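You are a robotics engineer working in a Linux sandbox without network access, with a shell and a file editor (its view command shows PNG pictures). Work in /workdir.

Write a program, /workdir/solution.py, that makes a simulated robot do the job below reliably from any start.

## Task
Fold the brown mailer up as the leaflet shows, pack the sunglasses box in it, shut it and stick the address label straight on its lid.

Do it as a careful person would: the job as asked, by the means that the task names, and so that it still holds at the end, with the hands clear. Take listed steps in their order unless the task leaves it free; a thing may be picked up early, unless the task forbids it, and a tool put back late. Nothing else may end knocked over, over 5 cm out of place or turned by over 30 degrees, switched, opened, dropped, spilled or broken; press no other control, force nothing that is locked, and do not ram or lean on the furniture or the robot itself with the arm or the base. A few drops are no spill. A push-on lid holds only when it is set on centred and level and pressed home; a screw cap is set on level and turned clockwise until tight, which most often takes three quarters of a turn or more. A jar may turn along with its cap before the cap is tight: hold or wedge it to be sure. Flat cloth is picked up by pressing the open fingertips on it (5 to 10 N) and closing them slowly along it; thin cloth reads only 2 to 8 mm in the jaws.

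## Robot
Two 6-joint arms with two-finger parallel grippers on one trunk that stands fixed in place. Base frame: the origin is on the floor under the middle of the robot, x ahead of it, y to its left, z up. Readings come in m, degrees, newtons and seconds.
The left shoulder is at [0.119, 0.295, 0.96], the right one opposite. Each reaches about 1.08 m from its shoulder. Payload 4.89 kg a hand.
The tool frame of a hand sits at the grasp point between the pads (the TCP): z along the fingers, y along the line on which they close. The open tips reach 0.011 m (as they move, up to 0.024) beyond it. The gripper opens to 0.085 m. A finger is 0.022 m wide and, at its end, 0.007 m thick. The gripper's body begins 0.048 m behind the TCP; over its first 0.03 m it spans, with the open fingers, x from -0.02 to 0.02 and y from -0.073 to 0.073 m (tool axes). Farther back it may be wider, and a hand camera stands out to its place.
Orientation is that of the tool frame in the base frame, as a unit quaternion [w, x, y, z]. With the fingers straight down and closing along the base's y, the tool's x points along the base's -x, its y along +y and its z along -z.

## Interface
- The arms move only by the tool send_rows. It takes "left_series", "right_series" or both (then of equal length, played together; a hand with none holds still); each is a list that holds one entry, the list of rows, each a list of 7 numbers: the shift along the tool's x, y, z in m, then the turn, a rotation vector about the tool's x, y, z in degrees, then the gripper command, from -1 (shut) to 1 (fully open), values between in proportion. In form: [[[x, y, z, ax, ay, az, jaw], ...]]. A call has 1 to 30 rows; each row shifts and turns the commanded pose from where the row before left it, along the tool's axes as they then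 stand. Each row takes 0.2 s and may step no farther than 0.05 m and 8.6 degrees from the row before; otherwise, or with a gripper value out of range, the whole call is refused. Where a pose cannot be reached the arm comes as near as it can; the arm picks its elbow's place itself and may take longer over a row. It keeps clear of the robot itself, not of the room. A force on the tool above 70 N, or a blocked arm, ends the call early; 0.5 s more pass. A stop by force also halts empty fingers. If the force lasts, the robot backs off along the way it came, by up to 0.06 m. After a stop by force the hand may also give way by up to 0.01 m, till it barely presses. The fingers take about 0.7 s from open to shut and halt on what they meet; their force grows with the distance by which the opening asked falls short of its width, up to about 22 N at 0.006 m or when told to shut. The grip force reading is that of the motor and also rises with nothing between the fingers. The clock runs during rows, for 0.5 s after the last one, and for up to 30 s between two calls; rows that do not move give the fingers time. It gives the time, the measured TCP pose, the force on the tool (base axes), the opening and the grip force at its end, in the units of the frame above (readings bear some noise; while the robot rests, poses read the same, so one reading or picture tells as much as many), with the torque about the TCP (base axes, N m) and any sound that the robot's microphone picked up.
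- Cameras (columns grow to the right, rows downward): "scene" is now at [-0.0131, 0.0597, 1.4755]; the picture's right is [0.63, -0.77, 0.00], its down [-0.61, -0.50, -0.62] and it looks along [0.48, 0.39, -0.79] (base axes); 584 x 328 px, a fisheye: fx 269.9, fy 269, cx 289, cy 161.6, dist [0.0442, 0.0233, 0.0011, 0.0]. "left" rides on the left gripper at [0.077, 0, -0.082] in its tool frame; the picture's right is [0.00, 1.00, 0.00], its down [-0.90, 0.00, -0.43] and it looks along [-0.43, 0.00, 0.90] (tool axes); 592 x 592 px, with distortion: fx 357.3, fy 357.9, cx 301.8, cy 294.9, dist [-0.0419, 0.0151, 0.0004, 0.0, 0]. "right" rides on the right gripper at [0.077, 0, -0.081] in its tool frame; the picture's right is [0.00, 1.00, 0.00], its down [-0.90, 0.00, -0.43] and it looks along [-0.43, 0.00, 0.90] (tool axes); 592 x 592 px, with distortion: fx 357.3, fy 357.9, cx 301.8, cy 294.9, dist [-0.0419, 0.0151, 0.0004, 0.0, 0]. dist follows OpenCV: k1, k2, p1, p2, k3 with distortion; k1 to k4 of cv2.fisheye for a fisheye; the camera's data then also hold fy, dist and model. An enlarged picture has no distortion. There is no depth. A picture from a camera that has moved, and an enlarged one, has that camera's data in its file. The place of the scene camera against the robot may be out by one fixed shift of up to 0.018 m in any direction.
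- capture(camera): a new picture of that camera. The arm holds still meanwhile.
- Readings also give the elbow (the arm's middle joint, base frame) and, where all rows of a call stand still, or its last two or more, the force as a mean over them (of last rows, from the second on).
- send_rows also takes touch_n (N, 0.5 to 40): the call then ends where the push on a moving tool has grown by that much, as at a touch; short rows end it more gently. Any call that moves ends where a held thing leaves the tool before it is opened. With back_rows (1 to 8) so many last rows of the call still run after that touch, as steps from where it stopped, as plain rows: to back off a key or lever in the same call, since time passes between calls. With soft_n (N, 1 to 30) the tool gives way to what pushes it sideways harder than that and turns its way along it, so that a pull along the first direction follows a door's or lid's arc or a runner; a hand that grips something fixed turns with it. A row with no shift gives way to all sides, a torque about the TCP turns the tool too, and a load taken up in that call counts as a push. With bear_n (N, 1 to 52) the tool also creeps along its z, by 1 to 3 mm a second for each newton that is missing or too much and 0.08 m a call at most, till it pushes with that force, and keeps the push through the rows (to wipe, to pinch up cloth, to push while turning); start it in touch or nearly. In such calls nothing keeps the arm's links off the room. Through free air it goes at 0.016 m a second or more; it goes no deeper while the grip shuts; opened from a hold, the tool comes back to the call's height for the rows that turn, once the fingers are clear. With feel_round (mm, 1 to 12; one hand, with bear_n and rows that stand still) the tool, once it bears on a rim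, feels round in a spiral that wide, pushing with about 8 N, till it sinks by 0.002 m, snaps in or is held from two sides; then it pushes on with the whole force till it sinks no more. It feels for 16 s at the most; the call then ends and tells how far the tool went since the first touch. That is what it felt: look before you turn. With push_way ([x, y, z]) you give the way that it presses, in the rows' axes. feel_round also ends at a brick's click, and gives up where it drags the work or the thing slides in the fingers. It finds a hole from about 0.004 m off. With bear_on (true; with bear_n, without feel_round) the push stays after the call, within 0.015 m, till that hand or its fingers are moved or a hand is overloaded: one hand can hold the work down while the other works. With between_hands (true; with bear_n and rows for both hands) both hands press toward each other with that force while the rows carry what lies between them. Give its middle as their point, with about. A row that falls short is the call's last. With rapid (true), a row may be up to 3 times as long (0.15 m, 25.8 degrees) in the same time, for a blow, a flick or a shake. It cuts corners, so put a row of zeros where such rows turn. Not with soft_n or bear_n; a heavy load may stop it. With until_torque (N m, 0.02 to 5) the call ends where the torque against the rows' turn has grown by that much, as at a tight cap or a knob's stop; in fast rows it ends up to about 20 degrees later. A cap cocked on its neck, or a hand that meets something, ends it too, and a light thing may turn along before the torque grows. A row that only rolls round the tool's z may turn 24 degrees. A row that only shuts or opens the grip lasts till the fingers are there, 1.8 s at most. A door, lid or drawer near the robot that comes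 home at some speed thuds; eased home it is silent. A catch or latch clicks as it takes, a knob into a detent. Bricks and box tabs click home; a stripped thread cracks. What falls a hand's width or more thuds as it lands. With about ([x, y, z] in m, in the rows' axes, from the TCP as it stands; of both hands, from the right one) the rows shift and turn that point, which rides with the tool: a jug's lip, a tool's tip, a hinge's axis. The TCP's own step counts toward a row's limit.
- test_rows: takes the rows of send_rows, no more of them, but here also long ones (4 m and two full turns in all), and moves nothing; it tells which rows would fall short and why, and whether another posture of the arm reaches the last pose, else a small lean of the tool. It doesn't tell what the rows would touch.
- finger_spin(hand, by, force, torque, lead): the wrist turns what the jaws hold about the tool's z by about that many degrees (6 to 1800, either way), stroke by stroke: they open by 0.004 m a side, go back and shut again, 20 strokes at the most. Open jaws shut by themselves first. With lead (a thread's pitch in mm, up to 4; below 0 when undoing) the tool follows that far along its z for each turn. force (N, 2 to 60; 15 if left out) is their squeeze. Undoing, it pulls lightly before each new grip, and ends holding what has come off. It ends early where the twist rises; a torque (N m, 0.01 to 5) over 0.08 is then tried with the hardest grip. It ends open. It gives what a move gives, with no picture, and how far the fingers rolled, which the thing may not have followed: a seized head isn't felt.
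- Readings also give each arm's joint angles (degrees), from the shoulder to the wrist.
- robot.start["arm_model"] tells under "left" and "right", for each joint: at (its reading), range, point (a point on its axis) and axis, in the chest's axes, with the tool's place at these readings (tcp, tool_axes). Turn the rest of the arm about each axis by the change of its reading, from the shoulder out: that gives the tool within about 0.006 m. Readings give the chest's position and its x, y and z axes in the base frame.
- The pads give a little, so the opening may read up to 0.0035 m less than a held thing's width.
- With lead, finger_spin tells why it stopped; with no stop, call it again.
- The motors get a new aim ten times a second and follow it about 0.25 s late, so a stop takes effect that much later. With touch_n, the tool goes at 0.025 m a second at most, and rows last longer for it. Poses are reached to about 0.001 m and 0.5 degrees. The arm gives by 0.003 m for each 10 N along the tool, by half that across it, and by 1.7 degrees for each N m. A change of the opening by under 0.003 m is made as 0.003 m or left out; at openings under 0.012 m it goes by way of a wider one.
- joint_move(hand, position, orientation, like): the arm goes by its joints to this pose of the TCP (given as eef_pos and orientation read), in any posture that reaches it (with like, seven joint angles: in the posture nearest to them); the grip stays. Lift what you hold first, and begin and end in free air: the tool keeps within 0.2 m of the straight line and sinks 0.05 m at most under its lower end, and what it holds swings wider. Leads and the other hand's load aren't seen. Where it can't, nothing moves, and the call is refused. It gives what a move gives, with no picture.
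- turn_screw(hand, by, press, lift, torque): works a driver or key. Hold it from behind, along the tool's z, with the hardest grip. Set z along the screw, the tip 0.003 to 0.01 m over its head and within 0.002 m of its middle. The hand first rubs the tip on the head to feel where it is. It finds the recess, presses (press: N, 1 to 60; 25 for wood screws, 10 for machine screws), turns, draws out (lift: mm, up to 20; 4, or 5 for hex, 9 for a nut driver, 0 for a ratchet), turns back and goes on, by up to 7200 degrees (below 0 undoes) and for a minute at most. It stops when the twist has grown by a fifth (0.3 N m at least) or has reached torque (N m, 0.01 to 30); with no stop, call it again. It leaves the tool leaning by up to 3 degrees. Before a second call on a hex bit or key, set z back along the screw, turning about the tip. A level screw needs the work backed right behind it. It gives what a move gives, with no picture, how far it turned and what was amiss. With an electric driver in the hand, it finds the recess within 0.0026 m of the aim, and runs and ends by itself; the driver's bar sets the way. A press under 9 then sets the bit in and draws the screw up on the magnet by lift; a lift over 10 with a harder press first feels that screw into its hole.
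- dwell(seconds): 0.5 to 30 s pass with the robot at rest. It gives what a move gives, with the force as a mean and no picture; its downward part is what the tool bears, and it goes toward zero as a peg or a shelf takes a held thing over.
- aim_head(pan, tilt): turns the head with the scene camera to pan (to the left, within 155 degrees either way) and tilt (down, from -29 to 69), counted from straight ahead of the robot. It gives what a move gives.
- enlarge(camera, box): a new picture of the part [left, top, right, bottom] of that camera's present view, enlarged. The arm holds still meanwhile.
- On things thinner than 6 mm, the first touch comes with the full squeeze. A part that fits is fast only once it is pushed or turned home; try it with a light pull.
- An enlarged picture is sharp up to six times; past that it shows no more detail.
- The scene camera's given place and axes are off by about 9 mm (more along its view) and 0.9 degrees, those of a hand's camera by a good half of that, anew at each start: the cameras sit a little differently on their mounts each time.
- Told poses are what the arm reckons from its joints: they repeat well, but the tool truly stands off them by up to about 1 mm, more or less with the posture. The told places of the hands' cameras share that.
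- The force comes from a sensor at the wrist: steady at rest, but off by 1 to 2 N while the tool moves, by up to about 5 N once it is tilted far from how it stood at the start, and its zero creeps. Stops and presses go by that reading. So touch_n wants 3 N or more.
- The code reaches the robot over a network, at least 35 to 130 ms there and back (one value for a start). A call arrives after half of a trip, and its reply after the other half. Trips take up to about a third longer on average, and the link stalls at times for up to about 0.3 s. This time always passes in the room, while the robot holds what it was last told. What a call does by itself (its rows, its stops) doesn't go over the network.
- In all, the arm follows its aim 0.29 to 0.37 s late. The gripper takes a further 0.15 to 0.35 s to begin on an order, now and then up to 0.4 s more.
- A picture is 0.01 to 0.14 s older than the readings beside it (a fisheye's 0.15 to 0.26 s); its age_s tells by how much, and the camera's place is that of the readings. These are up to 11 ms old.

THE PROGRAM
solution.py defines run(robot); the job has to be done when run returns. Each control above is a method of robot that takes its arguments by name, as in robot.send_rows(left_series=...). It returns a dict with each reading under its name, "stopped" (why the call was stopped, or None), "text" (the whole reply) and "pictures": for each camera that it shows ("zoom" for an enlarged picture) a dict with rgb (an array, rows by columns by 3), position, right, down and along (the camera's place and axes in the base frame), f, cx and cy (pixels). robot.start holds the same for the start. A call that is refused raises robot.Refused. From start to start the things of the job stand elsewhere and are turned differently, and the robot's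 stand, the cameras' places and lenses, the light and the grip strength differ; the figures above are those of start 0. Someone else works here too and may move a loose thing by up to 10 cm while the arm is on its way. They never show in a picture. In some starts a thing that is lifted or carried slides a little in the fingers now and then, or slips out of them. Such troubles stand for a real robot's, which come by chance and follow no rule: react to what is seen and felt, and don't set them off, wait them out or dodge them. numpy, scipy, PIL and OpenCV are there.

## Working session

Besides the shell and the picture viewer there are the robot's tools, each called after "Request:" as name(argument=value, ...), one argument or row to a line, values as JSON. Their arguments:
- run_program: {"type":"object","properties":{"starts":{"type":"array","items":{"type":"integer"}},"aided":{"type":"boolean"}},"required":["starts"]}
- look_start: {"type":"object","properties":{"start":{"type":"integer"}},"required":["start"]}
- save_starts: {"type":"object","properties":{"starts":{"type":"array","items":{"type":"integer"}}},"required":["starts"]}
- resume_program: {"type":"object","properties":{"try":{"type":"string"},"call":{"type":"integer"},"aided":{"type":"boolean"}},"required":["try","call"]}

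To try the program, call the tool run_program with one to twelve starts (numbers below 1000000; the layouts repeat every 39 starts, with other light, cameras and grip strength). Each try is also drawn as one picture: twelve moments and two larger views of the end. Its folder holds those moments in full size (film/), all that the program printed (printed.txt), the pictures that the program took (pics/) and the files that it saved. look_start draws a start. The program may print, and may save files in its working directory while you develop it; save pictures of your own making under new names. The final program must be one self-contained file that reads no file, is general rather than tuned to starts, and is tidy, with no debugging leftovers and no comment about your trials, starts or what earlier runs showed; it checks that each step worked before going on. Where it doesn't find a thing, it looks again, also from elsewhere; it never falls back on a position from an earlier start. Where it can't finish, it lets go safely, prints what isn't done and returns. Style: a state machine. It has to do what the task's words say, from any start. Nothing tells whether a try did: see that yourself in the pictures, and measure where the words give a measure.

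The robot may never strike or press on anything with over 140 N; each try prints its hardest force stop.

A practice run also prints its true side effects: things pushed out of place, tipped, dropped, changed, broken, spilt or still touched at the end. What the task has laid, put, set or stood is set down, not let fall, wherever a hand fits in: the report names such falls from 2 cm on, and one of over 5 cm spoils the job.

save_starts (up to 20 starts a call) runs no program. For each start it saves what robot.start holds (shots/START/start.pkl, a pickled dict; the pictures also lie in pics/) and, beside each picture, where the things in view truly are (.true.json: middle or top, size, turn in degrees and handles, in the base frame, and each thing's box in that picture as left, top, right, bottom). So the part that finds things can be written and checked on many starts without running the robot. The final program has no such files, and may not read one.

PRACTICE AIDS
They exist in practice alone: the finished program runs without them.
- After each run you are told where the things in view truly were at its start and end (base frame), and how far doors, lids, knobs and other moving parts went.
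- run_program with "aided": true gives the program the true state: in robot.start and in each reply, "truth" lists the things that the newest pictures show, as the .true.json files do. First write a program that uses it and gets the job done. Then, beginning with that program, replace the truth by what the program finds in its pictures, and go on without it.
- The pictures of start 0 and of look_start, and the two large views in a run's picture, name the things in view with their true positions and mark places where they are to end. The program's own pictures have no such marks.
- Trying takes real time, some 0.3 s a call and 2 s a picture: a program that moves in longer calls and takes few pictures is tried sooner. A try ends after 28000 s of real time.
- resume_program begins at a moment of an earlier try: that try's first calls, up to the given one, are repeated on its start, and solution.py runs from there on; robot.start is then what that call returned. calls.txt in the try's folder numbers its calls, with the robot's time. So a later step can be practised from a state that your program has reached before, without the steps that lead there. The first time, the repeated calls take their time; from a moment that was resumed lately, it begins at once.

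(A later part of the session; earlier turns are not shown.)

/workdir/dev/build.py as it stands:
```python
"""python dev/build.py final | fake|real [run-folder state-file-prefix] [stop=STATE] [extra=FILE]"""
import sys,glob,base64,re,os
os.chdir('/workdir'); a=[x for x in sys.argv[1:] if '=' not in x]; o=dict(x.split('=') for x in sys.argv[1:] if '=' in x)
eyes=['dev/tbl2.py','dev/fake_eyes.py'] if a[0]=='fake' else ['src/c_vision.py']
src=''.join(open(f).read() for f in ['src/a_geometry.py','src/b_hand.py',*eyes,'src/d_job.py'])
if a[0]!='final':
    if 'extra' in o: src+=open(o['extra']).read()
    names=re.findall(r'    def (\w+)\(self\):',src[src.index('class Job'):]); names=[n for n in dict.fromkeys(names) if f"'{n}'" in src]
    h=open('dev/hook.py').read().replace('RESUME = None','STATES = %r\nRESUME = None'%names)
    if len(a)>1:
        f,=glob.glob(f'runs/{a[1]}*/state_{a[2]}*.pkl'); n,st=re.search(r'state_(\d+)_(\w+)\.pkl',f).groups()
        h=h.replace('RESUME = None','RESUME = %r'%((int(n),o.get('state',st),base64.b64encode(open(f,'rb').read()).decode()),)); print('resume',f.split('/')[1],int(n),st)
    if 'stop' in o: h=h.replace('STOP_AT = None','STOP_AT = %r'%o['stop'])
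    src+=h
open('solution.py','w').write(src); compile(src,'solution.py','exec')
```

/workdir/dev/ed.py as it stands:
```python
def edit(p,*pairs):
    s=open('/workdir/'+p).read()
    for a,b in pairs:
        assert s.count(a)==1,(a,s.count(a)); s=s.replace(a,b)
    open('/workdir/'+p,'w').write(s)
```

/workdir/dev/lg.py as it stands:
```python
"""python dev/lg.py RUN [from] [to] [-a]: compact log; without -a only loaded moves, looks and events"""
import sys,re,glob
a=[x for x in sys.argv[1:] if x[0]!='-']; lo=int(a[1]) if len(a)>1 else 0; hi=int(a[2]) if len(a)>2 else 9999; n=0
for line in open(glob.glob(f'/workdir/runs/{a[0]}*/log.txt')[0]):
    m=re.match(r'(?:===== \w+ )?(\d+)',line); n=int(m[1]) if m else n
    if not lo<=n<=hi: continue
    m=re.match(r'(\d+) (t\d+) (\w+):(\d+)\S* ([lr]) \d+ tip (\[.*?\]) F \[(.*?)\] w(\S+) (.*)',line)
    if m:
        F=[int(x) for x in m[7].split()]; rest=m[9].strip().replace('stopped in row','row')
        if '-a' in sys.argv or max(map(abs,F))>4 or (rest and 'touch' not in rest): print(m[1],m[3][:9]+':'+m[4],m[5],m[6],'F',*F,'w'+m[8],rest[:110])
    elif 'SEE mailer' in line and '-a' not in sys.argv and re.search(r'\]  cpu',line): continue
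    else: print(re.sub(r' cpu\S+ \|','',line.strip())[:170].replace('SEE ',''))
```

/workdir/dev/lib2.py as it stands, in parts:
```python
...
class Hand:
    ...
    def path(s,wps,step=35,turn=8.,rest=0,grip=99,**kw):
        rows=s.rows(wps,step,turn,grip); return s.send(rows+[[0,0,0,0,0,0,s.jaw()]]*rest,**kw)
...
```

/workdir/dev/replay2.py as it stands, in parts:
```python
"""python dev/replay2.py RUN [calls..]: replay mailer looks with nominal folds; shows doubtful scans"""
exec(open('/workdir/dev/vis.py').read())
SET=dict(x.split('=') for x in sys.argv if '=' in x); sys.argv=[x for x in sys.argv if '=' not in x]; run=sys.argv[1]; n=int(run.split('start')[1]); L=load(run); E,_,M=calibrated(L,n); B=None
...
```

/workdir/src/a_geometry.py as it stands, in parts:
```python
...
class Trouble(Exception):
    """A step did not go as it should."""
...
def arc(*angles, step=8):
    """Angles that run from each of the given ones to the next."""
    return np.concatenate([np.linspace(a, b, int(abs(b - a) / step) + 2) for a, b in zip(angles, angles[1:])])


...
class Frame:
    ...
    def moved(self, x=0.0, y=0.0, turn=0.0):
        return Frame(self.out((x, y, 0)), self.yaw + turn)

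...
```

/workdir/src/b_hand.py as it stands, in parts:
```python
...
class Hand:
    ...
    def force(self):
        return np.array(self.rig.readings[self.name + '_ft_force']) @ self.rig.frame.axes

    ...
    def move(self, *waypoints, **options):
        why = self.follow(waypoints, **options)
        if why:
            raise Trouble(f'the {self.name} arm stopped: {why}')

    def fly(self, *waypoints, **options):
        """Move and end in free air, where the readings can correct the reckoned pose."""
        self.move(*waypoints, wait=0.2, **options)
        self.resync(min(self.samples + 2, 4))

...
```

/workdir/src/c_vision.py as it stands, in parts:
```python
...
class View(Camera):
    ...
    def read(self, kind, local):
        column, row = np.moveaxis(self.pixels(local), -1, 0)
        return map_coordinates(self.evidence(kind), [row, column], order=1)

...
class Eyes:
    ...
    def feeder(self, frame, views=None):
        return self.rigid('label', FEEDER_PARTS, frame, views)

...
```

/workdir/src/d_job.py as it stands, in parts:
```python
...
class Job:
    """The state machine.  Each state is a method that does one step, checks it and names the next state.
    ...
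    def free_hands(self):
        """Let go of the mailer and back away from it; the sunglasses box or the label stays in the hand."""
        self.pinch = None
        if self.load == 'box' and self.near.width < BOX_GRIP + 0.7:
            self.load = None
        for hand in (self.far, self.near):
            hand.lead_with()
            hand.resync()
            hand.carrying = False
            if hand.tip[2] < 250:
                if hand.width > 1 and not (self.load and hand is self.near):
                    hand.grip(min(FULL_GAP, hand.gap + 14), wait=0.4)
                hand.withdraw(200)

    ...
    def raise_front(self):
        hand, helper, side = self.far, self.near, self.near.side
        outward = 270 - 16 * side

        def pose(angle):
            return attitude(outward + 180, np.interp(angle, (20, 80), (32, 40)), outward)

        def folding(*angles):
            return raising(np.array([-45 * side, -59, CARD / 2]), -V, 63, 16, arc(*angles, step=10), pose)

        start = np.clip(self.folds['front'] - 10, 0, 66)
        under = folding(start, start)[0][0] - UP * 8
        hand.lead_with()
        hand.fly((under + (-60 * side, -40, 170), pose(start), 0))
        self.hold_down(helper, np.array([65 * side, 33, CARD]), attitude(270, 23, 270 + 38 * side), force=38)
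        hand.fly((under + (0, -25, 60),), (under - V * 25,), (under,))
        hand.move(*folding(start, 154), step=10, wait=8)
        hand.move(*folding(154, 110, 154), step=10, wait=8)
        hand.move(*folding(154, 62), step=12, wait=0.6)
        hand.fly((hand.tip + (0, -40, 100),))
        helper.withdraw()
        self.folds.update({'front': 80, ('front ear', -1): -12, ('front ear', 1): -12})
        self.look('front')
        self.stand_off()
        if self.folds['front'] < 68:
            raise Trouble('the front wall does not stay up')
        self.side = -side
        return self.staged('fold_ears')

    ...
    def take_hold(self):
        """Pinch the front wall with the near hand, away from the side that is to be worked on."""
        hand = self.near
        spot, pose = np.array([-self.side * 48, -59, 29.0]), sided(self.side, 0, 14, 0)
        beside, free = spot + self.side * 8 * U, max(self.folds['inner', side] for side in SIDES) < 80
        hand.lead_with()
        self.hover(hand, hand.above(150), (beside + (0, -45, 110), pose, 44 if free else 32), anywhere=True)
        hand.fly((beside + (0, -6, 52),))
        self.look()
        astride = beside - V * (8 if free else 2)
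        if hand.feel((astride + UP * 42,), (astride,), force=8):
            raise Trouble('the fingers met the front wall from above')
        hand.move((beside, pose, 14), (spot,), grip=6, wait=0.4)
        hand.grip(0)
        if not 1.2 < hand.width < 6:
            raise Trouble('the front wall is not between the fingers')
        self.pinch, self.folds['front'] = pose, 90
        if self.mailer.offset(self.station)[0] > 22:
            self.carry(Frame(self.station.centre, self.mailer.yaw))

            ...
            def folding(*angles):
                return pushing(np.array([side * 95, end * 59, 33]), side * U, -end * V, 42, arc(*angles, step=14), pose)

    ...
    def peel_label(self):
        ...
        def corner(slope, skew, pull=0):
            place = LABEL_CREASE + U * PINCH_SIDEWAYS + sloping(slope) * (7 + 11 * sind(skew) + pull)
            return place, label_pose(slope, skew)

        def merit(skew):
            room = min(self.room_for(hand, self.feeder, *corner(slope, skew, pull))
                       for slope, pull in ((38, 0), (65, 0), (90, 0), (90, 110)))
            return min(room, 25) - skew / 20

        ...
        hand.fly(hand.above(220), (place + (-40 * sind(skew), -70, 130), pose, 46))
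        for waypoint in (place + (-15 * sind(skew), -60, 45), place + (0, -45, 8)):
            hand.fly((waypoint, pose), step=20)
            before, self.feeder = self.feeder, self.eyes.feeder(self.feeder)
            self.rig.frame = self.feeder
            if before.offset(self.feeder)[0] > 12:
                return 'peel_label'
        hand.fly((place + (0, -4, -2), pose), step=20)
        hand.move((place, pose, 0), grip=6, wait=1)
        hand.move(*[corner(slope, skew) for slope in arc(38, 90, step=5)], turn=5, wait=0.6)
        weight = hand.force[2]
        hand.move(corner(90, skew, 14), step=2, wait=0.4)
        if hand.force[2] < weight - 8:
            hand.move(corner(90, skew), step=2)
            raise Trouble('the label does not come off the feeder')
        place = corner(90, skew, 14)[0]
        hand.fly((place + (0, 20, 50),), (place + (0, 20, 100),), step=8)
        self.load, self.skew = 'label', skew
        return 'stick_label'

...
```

```bash
cd /workdir && python dev/lg.py 047_start47 66 182 | cut -c1-190; echo ------; python dev/lg.py 047_start61 163 186 -a | cut -c1-190; python dev/lg.py 047_start61 407 426 -a | cut -c1-190
```

```text
66 mailer [-465 33 -1] err -0.2 -0.4 -0.5 
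===== lift_back 66
68 hover:1090 l [-69 -130 139] F -1 0 1 w0.0 liw=-0
71 mailer [-466 33 -1] err -0.9 -0.2 -0.6 
76 mailer [-465 33 -1] err -0.1 -0.1 -0.5 
77 lift_back:1272 l [-24 -86 -9] F -1 0 1 w0.0 M=[-465 30 9 -1] fw=-1 bw=-1 lid=-0
79 lift_back:1274 l [-24 -85 10] F 0 0 0 w0.0 M=[-465 30 5 -1]
81 lift_back:1276 l [-11 13 38] F 0 0 0 w0.0 M=[-465 29 5 -1] lid=0
83 lift_back:1276 l [-1 24 6] F -5 -5 31 w0.0 M=[-465 30 1 -1]
84 lift_back:1277 r [79 145 177] F -2 1 -2 w0.0 bw=59 lid=12 tuck=2
85 lift_back:1278 r [74 262 41] F -2 -1 0 w0.0 bw=23 lid=1 tuck=1
87 lift_back:1280 l [-28 -3 85] F 0 0 0 w0.0 M=[-466 29 2 -1] lid=0
90 mailer [-466 29 -0] err -0.5 -0.4 0.3 
===== raise_back 90
94 mailer [-466 29 -0] err 0.2 -0.5 0.3 
97 hold_down:1106 l [-204 -1 4] F -3 -5 32 w0.0 
99 mailer [-466 29 -0] err -0.1 -0.6 0.3 
102 raise_bac:1311 r [29 40 215] F -1 1 0 w0.0 low=0 lid=10 tuck=2
103 raise_bac:1311 r [30 32 41] F -1 2 2 w0.0 low=-0 lbe=-1 bw=134 rbe=-1 lid=1
104 raise_bac:1313 r [31 16 21] F 0 4 12 w0.0 M=[-466 27 1 -1] low=0 lbe=-64 bw=159 rbe=-64
105 raise_bac:1313 r [31 15 19] F 0 3 9 w0.0 lbe=-73 bw=161 rbe=-73
106 raise_bac:1314 r [31 40 46] F -1 -1 0 w0.0 M=[-466 27 2 -1] low=-0 lbe=-39 bw=123 rbe=-39
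107 raise_bac:1313 r [30 16 19] F -1 3 9 w0.0 lbe=-74 bw=161 rbe=-74
108 raise_bac:1313 r [30 16 19] F -2 3 9 w0.0 
109 raise_bac:1314 r [30 40 46] F 0 0 -1 w0.0 lbe=-42 bw=123 rbe=-42
110 raise_bac:1316 r [30 161 192] F -1 -1 0 w0.0 M=[-466 26 2 -2] lid=2 tuck=1
112 mailer [-465 25 -1] err 0.7 -0.7 0.4 back100
114 raise_bac:1324 r [30 58 214] F 1 0 0 w0.0 lid=1
116 raise_bac:1327 l [-232 -27 138] F 0 0 0 w0.0 M=[-466 26 1 -2] low=0
119 mailer [-465 25 -1] err 0.5 -0.9 0.3 back85
===== raise_front 119
120 raise_fro:1346 l [-105 -163 136] F 0 0 0 w0.0 rfe=-0 bw=86
121 hover:1090 r [97 -7 122] F 0 1 0 w0.0 rwt=0
124 mailer [-466 26 -1] err 0.1 0.1 0.3 
127 hold_down:1106 r [68 31 6] F 1 -4 37 w0.0 
129 mailer [-466 27 -1] err -0.1 0.9 0.4 
131 raise_fro:1349 l [-45 -23 33] F 0 -1 4 w0.0 row 24 (right hand): the force on the tool passed its limit at 70 N (the readings are from after the stop); th
TROUBLE raise_front the left arm stopped: stopped in row 24 (right hand): the force on the tool passed its limit at 70 N (the readings are from after the stop); the comma
===== recover 131
132 free_hand:1016 l [-80 -148 198] F 0 1 -1 w0.0 M=[-468 38 1 -8] fw=70 rfe=-1
133 free_hand:1016 r [116 -32 198] F 0 1 -1 w0.0 lfe=-1
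138 mailer [-468 38 -8] err -0.0 -0.5 0.2 front70
===== align 138
PLAN turn_blank [8]
142 mailer [-468 38 -8] err -0.1 -0.2 0.2 
144 turn_blan:1247 r [224 -30 0] F 0 0 0 w0.0 M=[-466 46 1 -2]
148 mailer [-467 46 -2] err -0.7 0.0 -0.1 
PLAN slide_blank [-464 35 0]
152 mailer [-466 46 -2] err -0.4 -0.1 -0.1 
155 slide_bla:1229 r [1 18 6] F 1 -2 15 w0.0 
156 slide_bla:1230 r [6 3 6] F -1 7 15 w0.0 M=[-464 33 1 -2] lid=0
157 slide_bla:1231 r [40 -44 144] F 0 1 0 w0.0 M=[-463 32 1 -2]
160 mailer [-463 32 -2] err -0.1 -0.0 -0.2 
===== raise_front 160
165 mailer [-463 33 -2] err -0.5 0.5 -0.2 
168 hold_down:1106 r [67 32 6] F 2 -5 40 w0.0 
170 mailer [-464 33 -2] err 0.3 -0.0 -0.2 
172 raise_fro:1349 l [-45 -21 31] F -2 -7 9 w0.0 M=[-464 34 1 -2] lfe=-19 fw=143 rfe=-19
173 raise_fro:1349 l [-45 -21 31] F -2 -6 9 w0.0 M=[-464 34 1 -3] lfe=-20 fw=144 rfe=-20
174 raise_fro:1350 l [-45 -21 31] F -3 -7 8 w0.0 
175 raise_fro:1350 l [-45 -21 31] F -3 -7 8 w0.0 M=[-464 35 1 -3]
176 raise_fro:1351 l [-45 -93 37] F 0 0 0 w0.0 lfe=-8 fw=86 rfe=-8
178 raise_fro:1353 r [101 -12 135] F 0 1 -1 w0.0 M=[-463 34 1 -3]
181 mailer [-463 35 -3] err -0.5 0.6 -0.2 front84
===== present_side 182
------
163 mailer [-464 27 1] err 1.2 -1.1 0.3 back85
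===== raise_front 163
164 raise_fro:1346 r [104 -162 135] F 1 0 -1 w0.0 lfe=-0
165 hover:1090 l [-97 -7 122] F 0 0 0 w0.0 
168 mailer [-466 28 1] err 0.1 -0.5 0.4 
169 hold_down:1106 l [-83 11 67] F 0 0 0 w0.0 
170 hold_down:1106 l [-67 31 7] F 0 -1 1 w0.0 row 19 touch M=[-465 29 1 1]
171 hold_down:1106 l [-67 31 6] F -3 -2 37 w0.0 
173 mailer [-466 28 1] err -1.0 -0.7 0.3 
174 raise_fro:1348 r [44 -123 -33] F 1 -1 -1 w0.0 
175 raise_fro:1349 r [45 -21 28] F 3 -10 8 w0.0 M=[-464 33 1 3] fw=142 rfe=-14 lfe=-14
176 raise_fro:1349 r [45 -21 28] F 3 -9 8 w0.0 
177 raise_fro:1349 r [45 -21 28] F 3 -9 8 w0.0 
178 raise_fro:1350 r [44 -21 27] F 2 -8 8 w0.0 M=[-464 33 1 4] fw=141 rfe=-13 lfe=-13
179 raise_fro:1350 r [44 -21 27] F 2 -8 8 w0.0 
180 raise_fro:1351 r [45 -93 33] F 1 0 -1 w0.0 fw=84 rfe=-1 lfe=-1
181 raise_fro:1352 r [44 -133 128] F 1 0 -1 w0.0 
182 raise_fro:1353 l [-101 -13 137] F 1 0 0 w0.0 
185 mailer [-464 33 4] err -0.4 -0.1 0.1 
186 stand_off:1115 r [52 -325 422] F 1 0 -1 w85.3 
===== present_side 186
407 mailer [-441 164 -48] err 1.2 1.4 -0.5 
===== peel_label 407
408 peel_labe:1715 l [-94 -104 206] F 0 0 0 w47.9 
409 peel_labe:1715 l [-34 -91 203] F -1 0 0 w45.4 
410 peel_labe:1717 l [-35 -82 121] F 0 0 1 w45.4 
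413 feeder [-134 287 -0] err 1.8 -1.7 -0.2
414 peel_labe:1717 l [-35 -67 84] F 0 0 0 w45.4 
417 feeder [-135 287 0] err 1.4 -1.7 0.1
418 peel_labe:1722 l [-35 -26 75] F 0 0 0 w45.4 
419 peel_labe:1723 l [-34 -24 83] F -1 -5 7 w0.4 L=[-136 289 85 0]
420 peel_labe:1724 l [-35 -15 84] F 1 2 4 w0.4 L=[-136 289 92 0]
421 peel_labe:1726 l [-35 -15 92] F 1 3 -6 w0.4 L=[-136 289 93 0]
422 peel_labe:1728 l [-34 -15 87] F 1 3 8 w0.4 L=[-136 289 92 0]
TROUBLE peel_label the label does not come off the feeder
===== recover 422
423 free_hand:1016 l [-35 -16 194] F 0 0 0 w0.4 L=[-140 270 159 -1]
424 stand_off:1115 r [369 -266 425] F 1 1 -1 w85.3 L=[-140 271 159 0]
425 sight:1121 l [0 -88 445] F 0 0 0 w85.3 L=[-551 126 406 -164]
```

View /workdir/runs/047_start47/film.png

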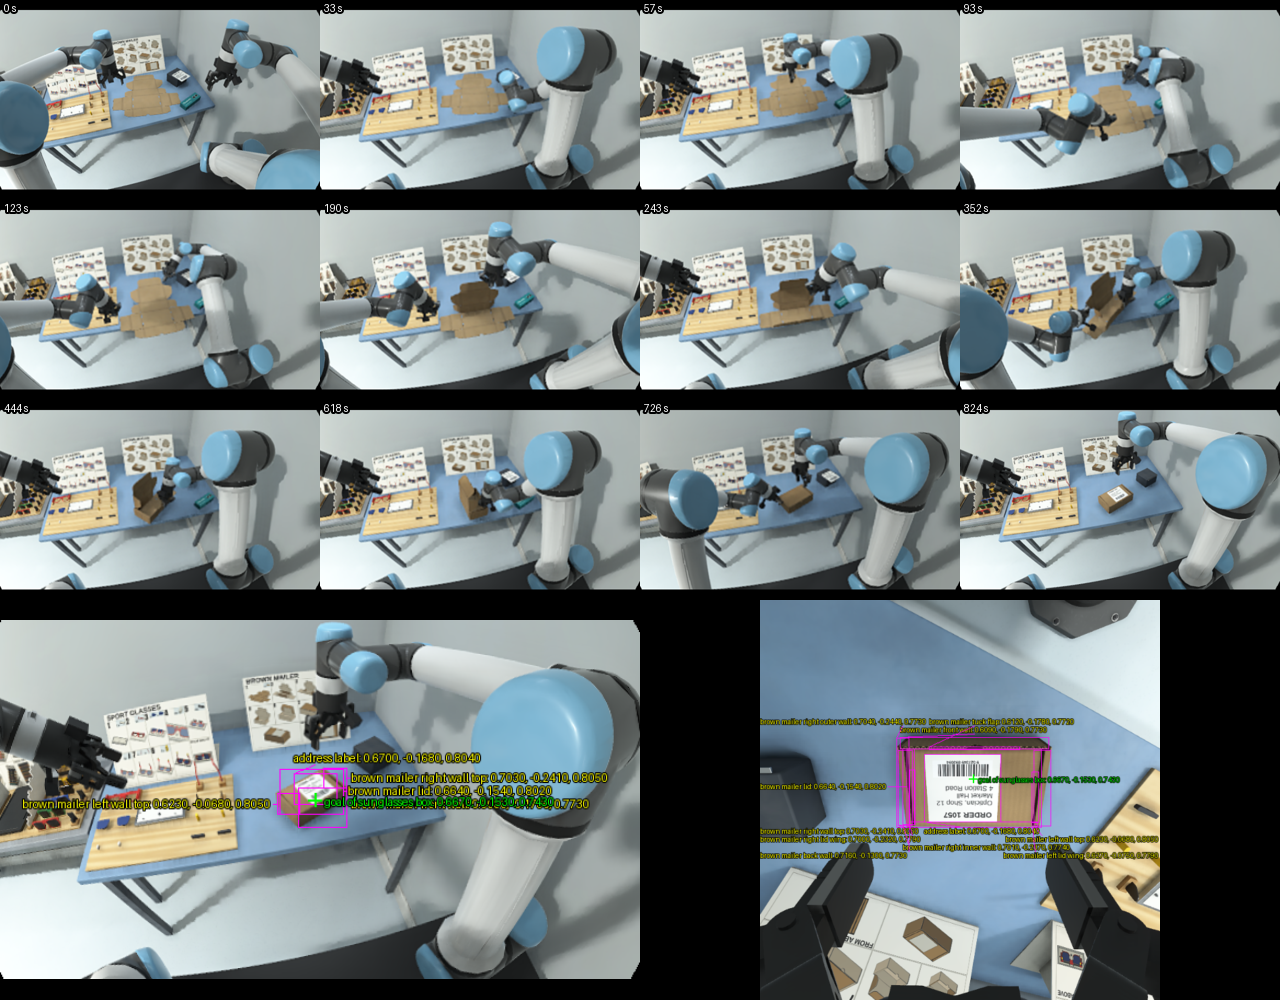

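```bash
cd /workdir; for r in 047_start47 045_start42 043_start11; do echo $r; grep -E "peel_label" runs/$r/log.txt | grep -v ===== | tail -7 | cut -c1-150; done; grep -E "^13[01] " runs/047_start47/log.txt | cut -c1-420; grep -E "^16[012] " runs/045_start42/log.txt | cut -c1-300; sed -n '131,133p' runs/047_start47/calls.txt | cut -c1-300
```

```text
047_start47
404 t736 peel_label:1717<work:991 r 6 tip [-44 -85 126] F [1 1 1] w46.8  
408 t738 peel_label:1717<work:991 r 4 tip [-35 -71 89] F [1 1 1] w46.8  
412 t740 peel_label:1722<work:991 r 4 tip [-35 -31 80] F [1 0 1] w46.8  
413 t744 peel_label:1723<work:991 r 13 tip [-35 -29 81] F [0 -6 1] w4.4  L=[-150 291 83 25]
414 t750 peel_label:1724<work:991 r 26 tip [-35 -17 88] F [1 -3 2] w0.4  L=[-151 297 92 25]
415 t752 peel_label:1726<work:991 r 9 tip [-35 -16 102] F [1 -0 1] w0.4  L=[-150 297 98 25]
416 t756 peel_label:1731<work:991 r 15 tip [-35 4 202] F [0 0 1] w0.4  L=[-152 294 171 25]
045_start42
419 t779 peel_label:1703<work:974 r 6 tip [-38 -84 123] F [-3 1 -2] w46.4  
423 t781 peel_label:1703<work:974 r 3 tip [-35 -69 87] F [-3 1 -2] w46.4  
427 t783 peel_label:1708<work:974 r 4 tip [-35 -28 77] F [-2 1 -2] w46.4  
428 t787 peel_label:1709<work:974 r 13 tip [-35 -25 82] F [-2 -3 2] w0.4  
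429 t793 peel_label:1710<work:974 r 26 tip [-35 -18 85] F [0 -6 2] w0.4  
430 t795 peel_label:1712<work:974 r 9 tip [-35 -16 98] F [-1 -1 -1] w0.4  
431 t799 peel_label:1717<work:974 r 15 tip [-36 4 198] F [-1 -1 -1] w0.4  
043_start11
305 t635 peel_label:1054 l 11 tip [-42 -93 208] F [-0 1 0] w45.5  
306 t637 peel_label:1055 l 4 tip [-37 -84 123] F [0 1 0] w45.5  
311 t640 peel_label:1061 l 6 tip [-35 -28 78] F [-0 1 -0] w45.5  
312 t644 peel_label:1062 l 13 tip [-35 -24 81] F [0 2 3] w0.3  L=[-177 304 85 22]
313 t650 peel_label:1063 l 26 tip [-35 -17 84] F [0 -2 0] w0.3  L=[-177 307 92 22]
314 t653 peel_label:1064 l 9 tip [-35 -17 98] F [2 -1 -1] w0.3  L=[-177 307 97 22]
315 t657 peel_label:1066 l 15 tip [-36 4 198] F [0 -0 -1] w0.3  L=[-178 305 169 22]
130 t210 raise_front:1348<work:991 l 8 tip [-46 -123 -32] F [0 1 -1] w0.0  
131 t215 raise_front:1349<work:991 l 30 tip [-45 -23 33] F [-0 -1 4] w0.0 stopped in row 24 (right hand): the force on the tool passed its limit at 70 N (the readings are from after the stop); the commanded pose is now the measured one M=[-467 31 1 -4] lfe=-5 fw=136 rfe=-5
160 t261 raise_front:1323<work:974 l 8 tip [-46 -123 -31] F [1 1 0] w0.0  
161 t266 raise_front:1325<work:974 l 30 tip [-45 -23 33] F [0 0 4] w0.0 stopped in row 25 (right hand): the force on the tool passed its limit at 70 N (the readings are from after the stop); the commanded pose is now the measured one 
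162 t268 free_hands:998<recover:1008 l 3 tip [-44 -23 33] F [2 -1 2] w14.1  
131 215.3 s send_rows
132 217.6 s send_rows
133 219.9 s send_rows
```

```bash
cd /workdir && cat > /tmp/e1.py <<'E'
import sys; sys.path.insert(0,'/workdir/dev'); from ed import edit
edit('src/d_job.py',
("""        hand.move(*folding(start, 154), step=10, wait=8)
        hand.move(*folding(154, 110, 154), step=10, wait=8)
        hand.move(*folding(154, 62), step=12, wait=0.6)
""","""        hand.move(*folding(start, 137), step=10, wait=8)
        hand.move(*folding(137, 100, 137), step=10, wait=8)
        hand.move(*folding(137, 55), step=12, wait=0.6)
"""),
("""        self.folds.update({'front': 80, ('front ear', -1): -12, ('front ear', 1): -12})
""","""        self.folds['front'] = 78
"""),
("if self.folds['front'] < 68:","if self.folds['front'] < 66:"),
("start = np.clip(self.folds['front'] - 10, 0, 66)","start = np.clip(self.folds['front'] - 12, 0, 55)"),
("astride = beside - V * (8 if free else 2)","astride = beside - V * (11 if free else 2)"),
("if hand.width > 1 and not (self.load and hand is self.near):","if not hand.pinning and not (self.load and hand is self.near):"),
("""        hand.move((place, pose, 0), grip=6, wait=1)
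        hand.move(*[corner(slope, skew) for slope in arc(38, 90, step=5)], turn=5, wait=0.6)
        weight = hand.force[2]
        hand.move(corner(90, skew, 14), step=2, wait=0.4)
        if hand.force[2] < weight - 8:
            hand.move(corner(90, skew), step=2)
            raise Trouble('the label does not come off the feeder')
        place = corner(90, skew, 14)[0]
""","""        unloaded = hand.force[2]
        hand.move((place, pose, 0), grip=6, wait=1)
        hand.move(*[corner(slope, skew) for slope in arc(38, 90, step=5)], turn=5, wait=0.6)
        for pull in range(3, 37, 3):
            hand.move(corner(90, skew, pull), step=2, wait=0.6)
            if pull >= 12 and hand.force[2] > unloaded - 3:
                break
        else:
            hand.move(corner(90, skew), step=2)
            raise Trouble('the label does not come off the feeder')
        place = corner(90, skew, pull)[0]
"""))
s=open('/workdir/src/d_job.py').read()
s=s.replace("if not hand.pinning and not (self.load and hand is self.near):","if (hand.width > 1 or not hand.pinning) and not (self.load and hand is self.near):")
open('/workdir/src/d_job.py','w').write(s)
E
python /tmp/e1.py; cat > /tmp/x_peel.py <<'E'

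def _mr(self): return 'peel_label'
Job.make_room = _mr
E
python dev/build.py real extra=/tmp/x_peel.py stop=stick_label
```

```text
(no output)
```

Request:
run_program(
  starts=[61,74,43,66],
  aided=true,
)

```text
start 61: the program ran to its end; ended at 59 s after 37 calls; force stops 0; side effects: po label is still touched; picture: runs/048_start61/film.png
truly, at the start (base frame, m): brown mailer middle [0.728, 0.382, 0.741], turned 55.0 degrees; sunglasses box middle [0.817, 0.091, 0.758], turned -127.0 degrees; brown mailer inside top [0.725, 0.384, 0.743], turned 55.0 degrees; address label middle [0.919, 0.263, 0.815], turned -45.0 degrees; brown mailer left lid wing middle [0.518, 0.396, 0.741], turned to 0.0 degrees (shut 90.0, open 0.0); brown mailer lid middle [0.582, 0.486, 0.741], turned to -0.0 degrees (shut 90.0, open 0.0); brown mailer tuck flap middle [0.512, 0.535, 0.741], turned to -0.0 degrees (shut 90.0, open 0.0); brown mailer left back ear middle [0.586, 0.334, 0.741], turned to 0.0 degrees (shut 90.0, open 0.0); brown mailer back wall middle [0.654, 0.434, 0.741], turned to -0.0 degrees (shut 90.0, open 0.0); ear grip middle [0.403, 0.605, 0.764], turned -45.0 degrees; brown mailer right lid wing middle [0.645, 0.576, 0.741], turned to 0.0 degrees (shut 90.0, open 0.0); side shield middle [0.455, 0.657, 0.772], turned -45.0 degrees; brow pad middle [0.354, 0.556, 0.754], turned -45.0 degrees; left sport temple middle [0.507, 0.717, 0.816], turned -45.0 degrees; brown mailer left inner wall middle [0.613, 0.219, 0.741], turned to 0.0 degrees (shut 90.0, open 0.0); brown mailer left outer wall middle [0.653, 0.276, 0.741], turned to -0.0 degrees (shut 90.0, open 0.0)
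truly, at the end (base frame, m): brown mailer middle [0.728, 0.382, 0.741], turned 55.0 degrees; sunglasses box middle [0.817, 0.091, 0.758], turned -127.0 degrees; brown mailer inside top [0.725, 0.384, 0.743], turned 55.0 degrees; address label middle [0.922, 0.264, 0.897], turned -45.0 degrees; label feeder middle [0.942, 0.286, 0.777], turned -45.0 degrees; brown mailer front wall middle [0.802, 0.33, 0.741], turned to 0.0 degrees (shut 90.0, open 0.0); brown mailer right front ear middle [0.871, 0.429, 0.741], turned to -0.0 degrees (shut 90.0, open 0.0); brown mailer left front ear middle [0.731, 0.231, 0.741], turned to -0.0 degrees (shut 90.0, open 0.0); brown mailer right outer wall middle [0.803, 0.488, 0.741], turned to -0.0 degrees (shut 90.0, open 0.0); brown mailer right wall top middle [0.824, 0.516, 0.741], turned to 0.0 degrees (shut 90.0, open 0.0); brown mailer left outer wall middle [0.653, 0.276, 0.741], turned to -0.0 degrees (shut 90.0, open 0.0); brown mailer right inner wall middle [0.843, 0.544, 0.741], turned to 0.0 degrees (shut 90.0, open 0.0); brown mailer left wall top middle [0.633, 0.247, 0.741], turned to 0.0 degrees (shut 90.0, open 0.0); brown mailer back wall middle [0.654, 0.434, 0.741], turned to -0.0 degrees (shut 90.0, open 0.0); brown mailer left inner wall middle [0.613, 0.219, 0.741], turned to 0.0 degrees (shut 90.0, open 0.0); brown mailer right back ear middle [0.726, 0.532, 0.741], turned to 0.0 degrees (shut 90.0, open 0.0)
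truly, parts that move: brown mailer left lid wing turns from 90 (shut) to 0 (open) degrees: 0 at the start, 0 to 0 on the way, 0 at the end; brown mailer lid turns from 90 (shut) to 0 (open) degrees: -0 at the start, -0 to -0 on the way, -0 at the end; brown mailer tuck flap turns from 90 (shut) to 0 (open) degrees: -0 at the start, -0 to -0 on the way, -0 at the end; brown mailer left back ear turns from 90 (shut) to 0 (open) degrees: 0 at the start, 0 to 0 on the way, 0 at the end; brown mailer back wall turns from 90 (shut) to 0 (open) degrees: -0 at the start, -0 to -0 on the way, -0 at the end; brown mailer right lid wing turns from 90 (shut) to 0 (open) degrees: 0 at the start, 0 to 0 on the way, 0 at the end; brown mailer left inner wall turns from 90 (shut) to 0 (open) degrees: 0 at the start, 0 to 0 on the way, 0 at the end; brown mailer left outer wall turns from 90 (shut) to 0 (open) degrees: -0 at the start, -0 to -0 on the way, -0 at the end
0 survey; 20 make_room; 20 peel_label; 37 stick_label;

start 74: the program ran to its end; ended at 59 s after 37 calls; force stops 0; side effects: po label is still touched; picture: runs/048_start74/film.png
truly, at the start (base frame, m): brown mailer middle [0.616, 0.289, 0.741], turned -51.0 degrees; sunglasses box middle [0.884, 0.054, 0.758], turned 41.0 degrees; brown mailer inside top [0.619, 0.292, 0.743], turned -51.0 degrees; address label middle [0.988, 0.234, 0.815], turned -28.0 degrees; ear grip middle [0.474, 0.535, 0.764], turned -45.0 degrees; side shield middle [0.526, 0.587, 0.772], turned -45.0 degrees; brow pad middle [0.424, 0.485, 0.754], turned -45.0 degrees; left sport temple middle [0.578, 0.647, 0.816], turned -45.0 degrees; brown mailer left inner wall middle [0.492, 0.445, 0.741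], turned to 0.0 degrees (shut 90.0, open 0.0); brown mailer left wall top middle [0.513, 0.418, 0.741], turned to 0.0 degrees (shut 90.0, open 0.0); brown mailer left outer wall middle [0.535, 0.391, 0.741], turned to -0.0 degrees (shut 90.0, open 0.0); ear grip middle [0.413, 0.595, 0.764], turned -45.0 degrees; brown mailer left back ear middle [0.61, 0.439, 0.741], turned to 0.0 degrees (shut 90.0, open 0.0); side shield middle [0.465, 0.647, 0.772], turned -45.0 degrees; right sport temple middle [0.525, 0.699, 0.816], turned -45.0 degrees; brow pad middle [0.363, 0.546, 0.754], turned -45.0 degrees
truly, at the end (base frame, m): brown mailer middle [0.616, 0.289, 0.741], turned -51.0 degrees; sunglasses box middle [0.884, 0.054, 0.758], turned 41.0 degrees; brown mailer inside top [0.619, 0.292, 0.743], turned -51.0 degrees; address label middle [0.989, 0.24, 0.905], turned -28.0 degrees; label feeder middle [1.003, 0.263, 0.777], turned -28.0 degrees; brown mailer right lid wing middle [0.826, 0.316, 0.741], turned to 0.0 degrees (shut 90.0, open 0.0); brown mailer right back ear middle [0.762, 0.25, 0.741], turned to 0.0 degrees (shut 90.0, open 0.0); brown mailer tuck flap middle [0.823, 0.455, 0.741], turned to -0.0 degrees (shut 90.0, open 0.0); brown mailer lid middle [0.756, 0.401, 0.741], turned to -0.0 degrees (shut 90.0, open 0.0); brown mailer right inner wall middle [0.741, 0.134, 0.741], turned to 0.0 degrees (shut 90.0, open 0.0); brown mailer right wall top middle [0.719, 0.16, 0.741], turned to 0.0 degrees (shut 90.0, open 0.0); brown mailer right outer wall middle [0.698, 0.188, 0.741], turned to -0.0 degrees (shut 90.0, open 0.0); brown mailer back wall middle [0.687, 0.346, 0.741], turned to -0.0 degrees (shut 90.0, open 0.0); brown mailer left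 lid wing middle [0.688, 0.488, 0.741], turned to 0.0 degrees (shut 90.0, open 0.0); brown mailer right front ear middle [0.622, 0.139, 0.741], turned to -0.0 degrees (shut 90.0, open 0.0); mailer leaflet middle [0.945, 0.659, 0.873], turned -43.0 degrees
truly, parts that move: brown mailer left inner wall turns from 90 (shut) to 0 (open) degrees: 0 at the start, 0 to 0 on the way, 0 at the end; brown mailer left wall top turns from 90 (shut) to 0 (open) degrees: 0 at the start, 0 to 0 on the way, 0 at the end; brown mailer left outer wall turns from 90 (shut) to 0 (open) degrees: -0 at the start, -0 to -0 on the way, -0 at the end; brown mailer left back ear turns from 90 (shut) to 0 (open) degrees: 0 at the start, 0 to 0 on the way, 0 at the end; brown mailer back wall turns from 90 (shut) to 0 (open) degrees: -0 at the start, -0 to -0 on the way, -0 at the end; brown mailer lid turns from 90 (shut) to 0 (open) degrees: -0 at the start, -0 to -0 on the way, -0 at the end; brown mailer front wall turns from 90 (shut) to 0 (open) degrees: -0 at the start, -0 to -0 on the way, -0 at the end; brown mailer left lid wing turns from 90 (shut) to 0 (open) degrees: 0 at the start, 0 to 0 on the way, 0 at the end
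0 survey; 20 make_room; 20 peel_label; 37 stick_label;

start 43: the program ran to its end; ended at 59 s after 37 calls; force stops 0; side effects: po label is still touched; picture: runs/048_start43/film.png
truly, at the start (base frame, m): brown mailer middle [0.629, -0.25, 0.741], turned -78.0 degrees; sunglasses box middle [0.537, -0.544, 0.758], turned 81.0 degrees; brown mailer inside top [0.633, -0.249, 0.743], turned -78.0 degrees; address label middle [0.714, -0.597, 0.815], turned -97.0 degrees; brown mailer left inner wall middle [0.589, -0.055, 0.741], turned to 0.0 degrees (shut 90.0, open 0.0); brow pad middle [0.593, 0.043, 0.754], turned -90.0 degrees; brown mailer left front ear middle [0.518, -0.149, 0.741], turned to -0.0 degrees (shut 90.0, open 0.0); brown mailer left wall top middle [0.596, -0.088, 0.741], turned to 0.0 degrees (shut 90.0, open 0.0); brown mailer left outer wall middle [0.603, -0.122, 0.741], turned to -0.0 degrees (shut 90.0, open 0.0); ear grip middle [0.663, 0.043, 0.764], turned -90.0 degrees; brow pad middle [0.593, 0.129, 0.754], turned -90.0 degrees; brown mailer right front ear middle [0.566, -0.386, 0.741], turned to -0.0 degrees (shut 90.0, open 0.0); brown mailer left back ear middle [0.692, -0.113, 0.741], turned to 0.0 degrees (shut 90.0, open 0.0); brown mailer front wall middle [0.541, -0.268, 0.741], turned to 0.0 degrees (shut 90.0, open 0.0); side shield middle [0.736, 0.043, 0.772], turned -90.0 degrees; brown mailer right outer wall middle [0.655, -0.377, 0.741], turned to -0.0 degrees (shut 90.0, open 0.0)
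truly, at the end (base frame, m): brown mailer middle [0.629, -0.25, 0.741], turned -78.0 degrees; sunglasses box middle [0.537, -0.544, 0.758], turned 81.0 degrees; brown mailer inside top [0.633, -0.249, 0.743], turned -78.0 degrees; address label middle [0.717, -0.597, 0.908], turned -97.0 degrees; label feeder middle [0.747, -0.6, 0.777], turned -97.0 degrees; brown mailer right inner wall middle [0.669, -0.445, 0.741], turned to 0.0 degrees (shut 90.0, open 0.0); brown mailer right wall top middle [0.662, -0.411, 0.741], turned to 0.0 degrees (shut 90.0, open 0.0); brown mailer right outer wall middle [0.655, -0.377, 0.741], turned to -0.0 degrees (shut 90.0, open 0.0); brown mailer right back ear middle [0.741, -0.351, 0.741], turned to 0.0 degrees (shut 90.0, open 0.0); brown mailer right front ear middle [0.566, -0.386, 0.741], turned to -0.0 degrees (shut 90.0, open 0.0); brown mailer right lid wing middle [0.828, -0.322, 0.741], turned to 0.0 degrees (shut 90.0, open 0.0); brown mailer back wall middle [0.718, -0.232, 0.741], turned to -0.0 degrees (shut 90.0, open 0.0); brown mailer front wall middle [0.541, -0.268, 0.741], turned to 0.0 degrees (shut 90.0, open 0.0); brown mailer lid middle [0.805, -0.214, 0.741], turned to -0.0 degrees (shut 90.0, open 0.0); brow pad middle [0.593, 0.129, 0.754], turned -90.0 degrees
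truly, parts that move: brown mailer left inner wall turns from 90 (shut) to 0 (open) degrees: 0 at the start, 0 to 0 on the way, 0 at the end; brown mailer left front ear turns from 90 (shut) to 0 (open) degrees: -0 at the start, -0 to -0 on the way, -0 at the end; brown mailer left wall top turns from 90 (shut) to 0 (open) degrees: 0 at the start, 0 to 0 on the way, 0 at the end; brown mailer left outer wall turns from 90 (shut) to 0 (open) degrees: -0 at the start, -0 to -0 on the way, -0 at the end; brown mailer right front ear turns from 90 (shut) to 0 (open) degrees: -0 at the start, -0 to -0 on the way, -0 at the end; brown mailer left back ear turns from 90 (shut) to 0 (open) degrees: 0 at the start, 0 to 0 on the way, 0 at the end; brown mailer front wall turns from 90 (shut) to 0 (open) degrees: 0 at the start, 0 to 0 on the way, 0 at the end; brown mailer right outer wall turns from 90 (shut) to 0 (open) degrees: -0 at the start, -0 to -0 on the way, -0 at the end
0 survey; 20 make_room; 20 peel_label; 37 stick_label;

start 66: the program ran to its end; ended at 65 s after 37 calls; force stops 0; side effects: po label is still touched; picture: runs/048_start66/film.png
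truly, at the start (base frame, m): brown mailer middle [0.634, 0.308, 0.741], turned -26.0 degrees; sunglasses box middle [0.79, 0.082, 0.758], turned -60.0 degrees; brown mailer inside top [0.635, 0.312, 0.743], turned -26.0 degrees; address label middle [0.907, 0.358, 0.815], turned -13.0 degrees; brown mailer left inner wall middle [0.455, 0.396, 0.741], turned to 0.0 degrees (shut 90.0, open 0.0); brown mailer left wall top middle [0.486, 0.381, 0.741], turned to 0.0 degrees (shut 90.0, open 0.0); brown mailer left outer wall middle [0.517, 0.366, 0.741], turned to -0.0 degrees (shut 90.0, open 0.0); brow pad middle [0.354, 0.556, 0.754], turned -45.0 degrees; ear grip middle [0.403, 0.605, 0.764], turned -45.0 degrees; brown mailer left back ear middle [0.565, 0.442, 0.741], turned to 0.0 degrees (shut 90.0, open 0.0); brown mailer left front ear middle [0.485, 0.282, 0.741], turned to -0.0 degrees (shut 90.0, open 0.0); side shield middle [0.455, 0.657, 0.772], turned -45.0 degrees; brown mailer left lid wing middle [0.615, 0.518, 0.741], turned to 0.0 degrees (shut 90.0, open 0.0); brow pad middle [0.293, 0.617, 0.754], turned -45.0 degrees; ear grip middle [0.342, 0.666, 0.764], turned -45.0 degrees; left sport temple middle [0.507, 0.717, 0.816], turned -45.0 degrees
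truly, at the end (base frame, m): brown mailer middle [0.634, 0.308, 0.741], turned -26.0 degrees; sunglasses box middle [0.79, 0.082, 0.758], turned -60.0 degrees; brown mailer inside top [0.635, 0.312, 0.743], turned -26.0 degrees; address label middle [0.911, 0.359, 0.901], turned -13.0 degrees; label feeder middle [0.915, 0.39, 0.777], turned -13.0 degrees; brown mailer right lid wing middle [0.812, 0.42, 0.741], turned to 0.0 degrees (shut 90.0, open 0.0); brown mailer right back ear middle [0.782, 0.334, 0.741], turned to 0.0 degrees (shut 90.0, open 0.0); brown mailer right wall top middle [0.781, 0.235, 0.741], turned to 0.0 degrees (shut 90.0, open 0.0); brown mailer right inner wall middle [0.812, 0.22, 0.741], turned to 0.0 degrees (shut 90.0, open 0.0); brown mailer right outer wall middle [0.75, 0.25, 0.741], turned to -0.0 degrees (shut 90.0, open 0.0); brown mailer lid middle [0.713, 0.469, 0.741], turned to -0.0 degrees (shut 90.0, open 0.0); brown mailer back wall middle [0.674, 0.389, 0.741], turned to -0.0 degrees (shut 90.0, open 0.0); brown mailer tuck flap middle [0.751, 0.545, 0.741], turned to -0.0 degrees (shut 90.0, open 0.0); brown mailer right front ear middle [0.703, 0.174, 0.741], turned to -0.0 degrees (shut 90.0, open 0.0); mailer leaflet middle [0.91, 0.693, 0.873], turned -45.0 degrees; brown mailer left lid wing middle [0.615, 0.518, 0.741], turned to 0.0 degrees (shut 90.0, open 0.0)
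truly, parts that move: brown mailer left inner wall turns from 90 (shut) to 0 (open) degrees: 0 at the start, 0 to 0 on the way, 0 at the end; brown mailer left wall top turns from 90 (shut) to 0 (open) degrees: 0 at the start, 0 to 0 on the way, 0 at the end; brown mailer left outer wall turns from 90 (shut) to 0 (open) degrees: -0 at the start, -0 to -0 on the way, -0 at the end; brown mailer left back ear turns from 90 (shut) to 0 (open) degrees: 0 at the start, 0 to 0 on the way, 0 at the end; brown mailer left front ear turns from 90 (shut) to 0 (open) degrees: -0 at the start, -0 to -0 on the way, -0 at the end; brown mailer left lid wing turns from 90 (shut) to 0 (open) degrees: 0 at the start, 0 to 0 on the way, 0 at the end; brown mailer back wall turns from 90 (shut) to 0 (open) degrees: -0 at the start, -0 to -0 on the way, -0 at the end; brown mailer lid turns from 90 (shut) to 0 (open) degrees: -0 at the start, -0 to -0 on the way, -0 at the end
0 survey; 20 make_room; 20 peel_label; 37 stick_label;
```

```bash
cd /workdir; for r in 048_start61 048_start74 048_start43 048_start66; do echo $r; grep -E "peel_label|SEE feeder" runs/$r/log.txt | grep -v ===== | tail -9 | sed 's/peel_label:[0-9]*<work:[0-9]* //' | cut -c1-110; done
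```

```text
048_start61
29 SEE feeder [-134 287 0] err 2.3 -1.5 0.4 cpu0.2 | 
30 t41 l 4 tip [-35 -26 78] F [-1 0 0] w46.4  
31 t45 l 13 tip [-35 -22 81] F [-1 1 3] w0.4  L=[-136 289 85 -0]
32 t49 l 15 tip [-36 -15 84] F [1 6 4] w0.4  L=[-136 289 92 -0]
33 t50 l 5 tip [-36 -15 84] F [0 6 -0] w0.4  
34 t52 l 5 tip [-36 -15 87] F [0 6 -2] w0.4  
35 t54 l 5 tip [-36 -15 90] F [-0 5 -2] w0.4  
36 t56 l 5 tip [-36 -15 93] F [0 5 -2] w0.4  
37 t59 l 15 tip [-35 4 193] F [0 0 -1] w0.4  L=[-135 291 157 -0]
048_start74
29 SEE feeder [-167 317 17] err -0.5 1.5 -0.1 cpu0.1 | 
30 t39 l 4 tip [-35 -27 79] F [-1 -2 -0] w46.4  
31 t43 l 13 tip [-35 -25 82] F [-1 -5 0] w0.4  L=[-166 318 85 17]
32 t49 l 26 tip [-35 -18 85] F [0 -5 1] w0.4  L=[-167 320 92 17]
33 t51 l 5 tip [-35 -18 87] F [0 -5 1] w0.4  L=[-167 320 93 17]
34 t52 l 5 tip [-34 -18 91] F [0 -4 0] w0.4  L=[-167 320 94 17]
35 t54 l 5 tip [-34 -18 94] F [1 -3 0] w0.4  L=[-167 320 96 17]
36 t56 l 5 tip [-35 -16 97] F [-0 -0 0] w0.4  L=[-168 323 97 18]
37 t59 l 15 tip [-35 4 197] F [0 -0 -1] w0.4  L=[-170 320 165 17]
048_start43
29 SEE feeder [-99 216 -6] err -0.2 -0.6 0.6 cpu0.3 | 
30 t38 r 4 tip [-35 -29 79] F [5 -1 1] w45.8  tuck=-0
31 t43 r 13 tip [-35 -25 81] F [4 -3 1] w0.3  L=[-99 216 85 -7]
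32 t49 r 26 tip [-35 -17 87] F [-1 -0 1] w0.3  L=[-98 216 92 -7]
33 t51 r 5 tip [-35 -16 88] F [1 -1 0] w0.3  L=[-97 216 92 -7]
34 t52 r 5 tip [-35 -16 91] F [1 -1 -0] w0.3  L=[-97 216 93 -7]
35 t54 r 5 tip [-35 -16 94] F [1 -1 -0] w0.3  L=[-97 216 94 -7]
36 t56 r 5 tip [-35 -16 97] F [2 -0 -1] w0.3  L=[-97 216 96 -7]
37 t59 r 15 tip [-36 3 197] F [1 -0 -0] w0.3  L=[-99 219 168 -7]
048_start66
29 SEE feeder [-207 346 32] err 1.5 -2.3 -0.3 cpu0.2 | 
30 t43 l 4 tip [-35 -30 80] F [-1 1 -1] w47.3  
31 t48 l 13 tip [-36 -24 83] F [-4 3 3] w0.4  L=[-209 350 85 32]
32 t54 l 26 tip [-35 -15 88] F [-3 5 1] w0.4  L=[-209 357 92 32]
33 t56 l 5 tip [-36 -15 88] F [-1 4 -1] w0.4  
34 t58 l 5 tip [-36 -15 91] F [-2 4 -2] w0.4  
35 t60 l 5 tip [-36 -16 94] F [-2 4 -3] w0.4  
36 t61 l 5 tip [-36 -16 97] F [-2 3 -2] w0.4  
37 t65 l 15 tip [-36 4 198] F [-2 -0 -0] w0.4  L=[-207 351 161 32]
```

```bash
cd /workdir && cat > /tmp/e1.py <<'E'
import sys; sys.path.insert(0,'/workdir/dev'); from ed import edit
s=open('/workdir/src/d_job.py').read()
a=s.index("        unloaded = hand.force[2]\n"); b=s.index("        self.load, self.skew = 'label', skew")
s=s[:a]+'''        unloaded = hand.force
        hand.move((place, pose, 0), grip=6, wait=1)
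        hand.move(*[corner(slope, skew) for slope in arc(38, 97, step=5)], turn=5, wait=0.6)
        self.rig.frame = self.feeder.moved(y=np.clip(0.5 * (hand.force[1] - unloaded[1] + 3), 0, 4))
        hand.move(corner(97, skew), wait=0.4)
        for pull in range(4, 33, 4):
            hand.move(corner(97, skew, pull), step=2, wait=0.4)
            if pull >= 16 and hand.force[2] > unloaded[2] - 3.5:
                break
        else:
            hand.move(corner(97, skew), step=2)
            raise Trouble('the label does not come off the feeder')
        place, pose = corner(90, skew, pull)
        hand.fly((place + (0, 20, 50), pose), (place + (0, 20, 100),), step=8)
'''+s[b:]
s=s.replace("((38, 0), (65, 0), (90, 0), (90, 110))","((38, 0), (65, 0), (97, 0), (90, 110))")
open('/workdir/src/d_job.py','w').write(s)
E
python /tmp/e1.py; python dev/dry2.py 2 31 8 4 3 22 35 11 17 27 | grep -E "^(peel|stick|rub)"; python dev/build.py real extra=/tmp/x_peel.py stop=stick_label
```

```text
peel_label:828 r wall 19(8)
```

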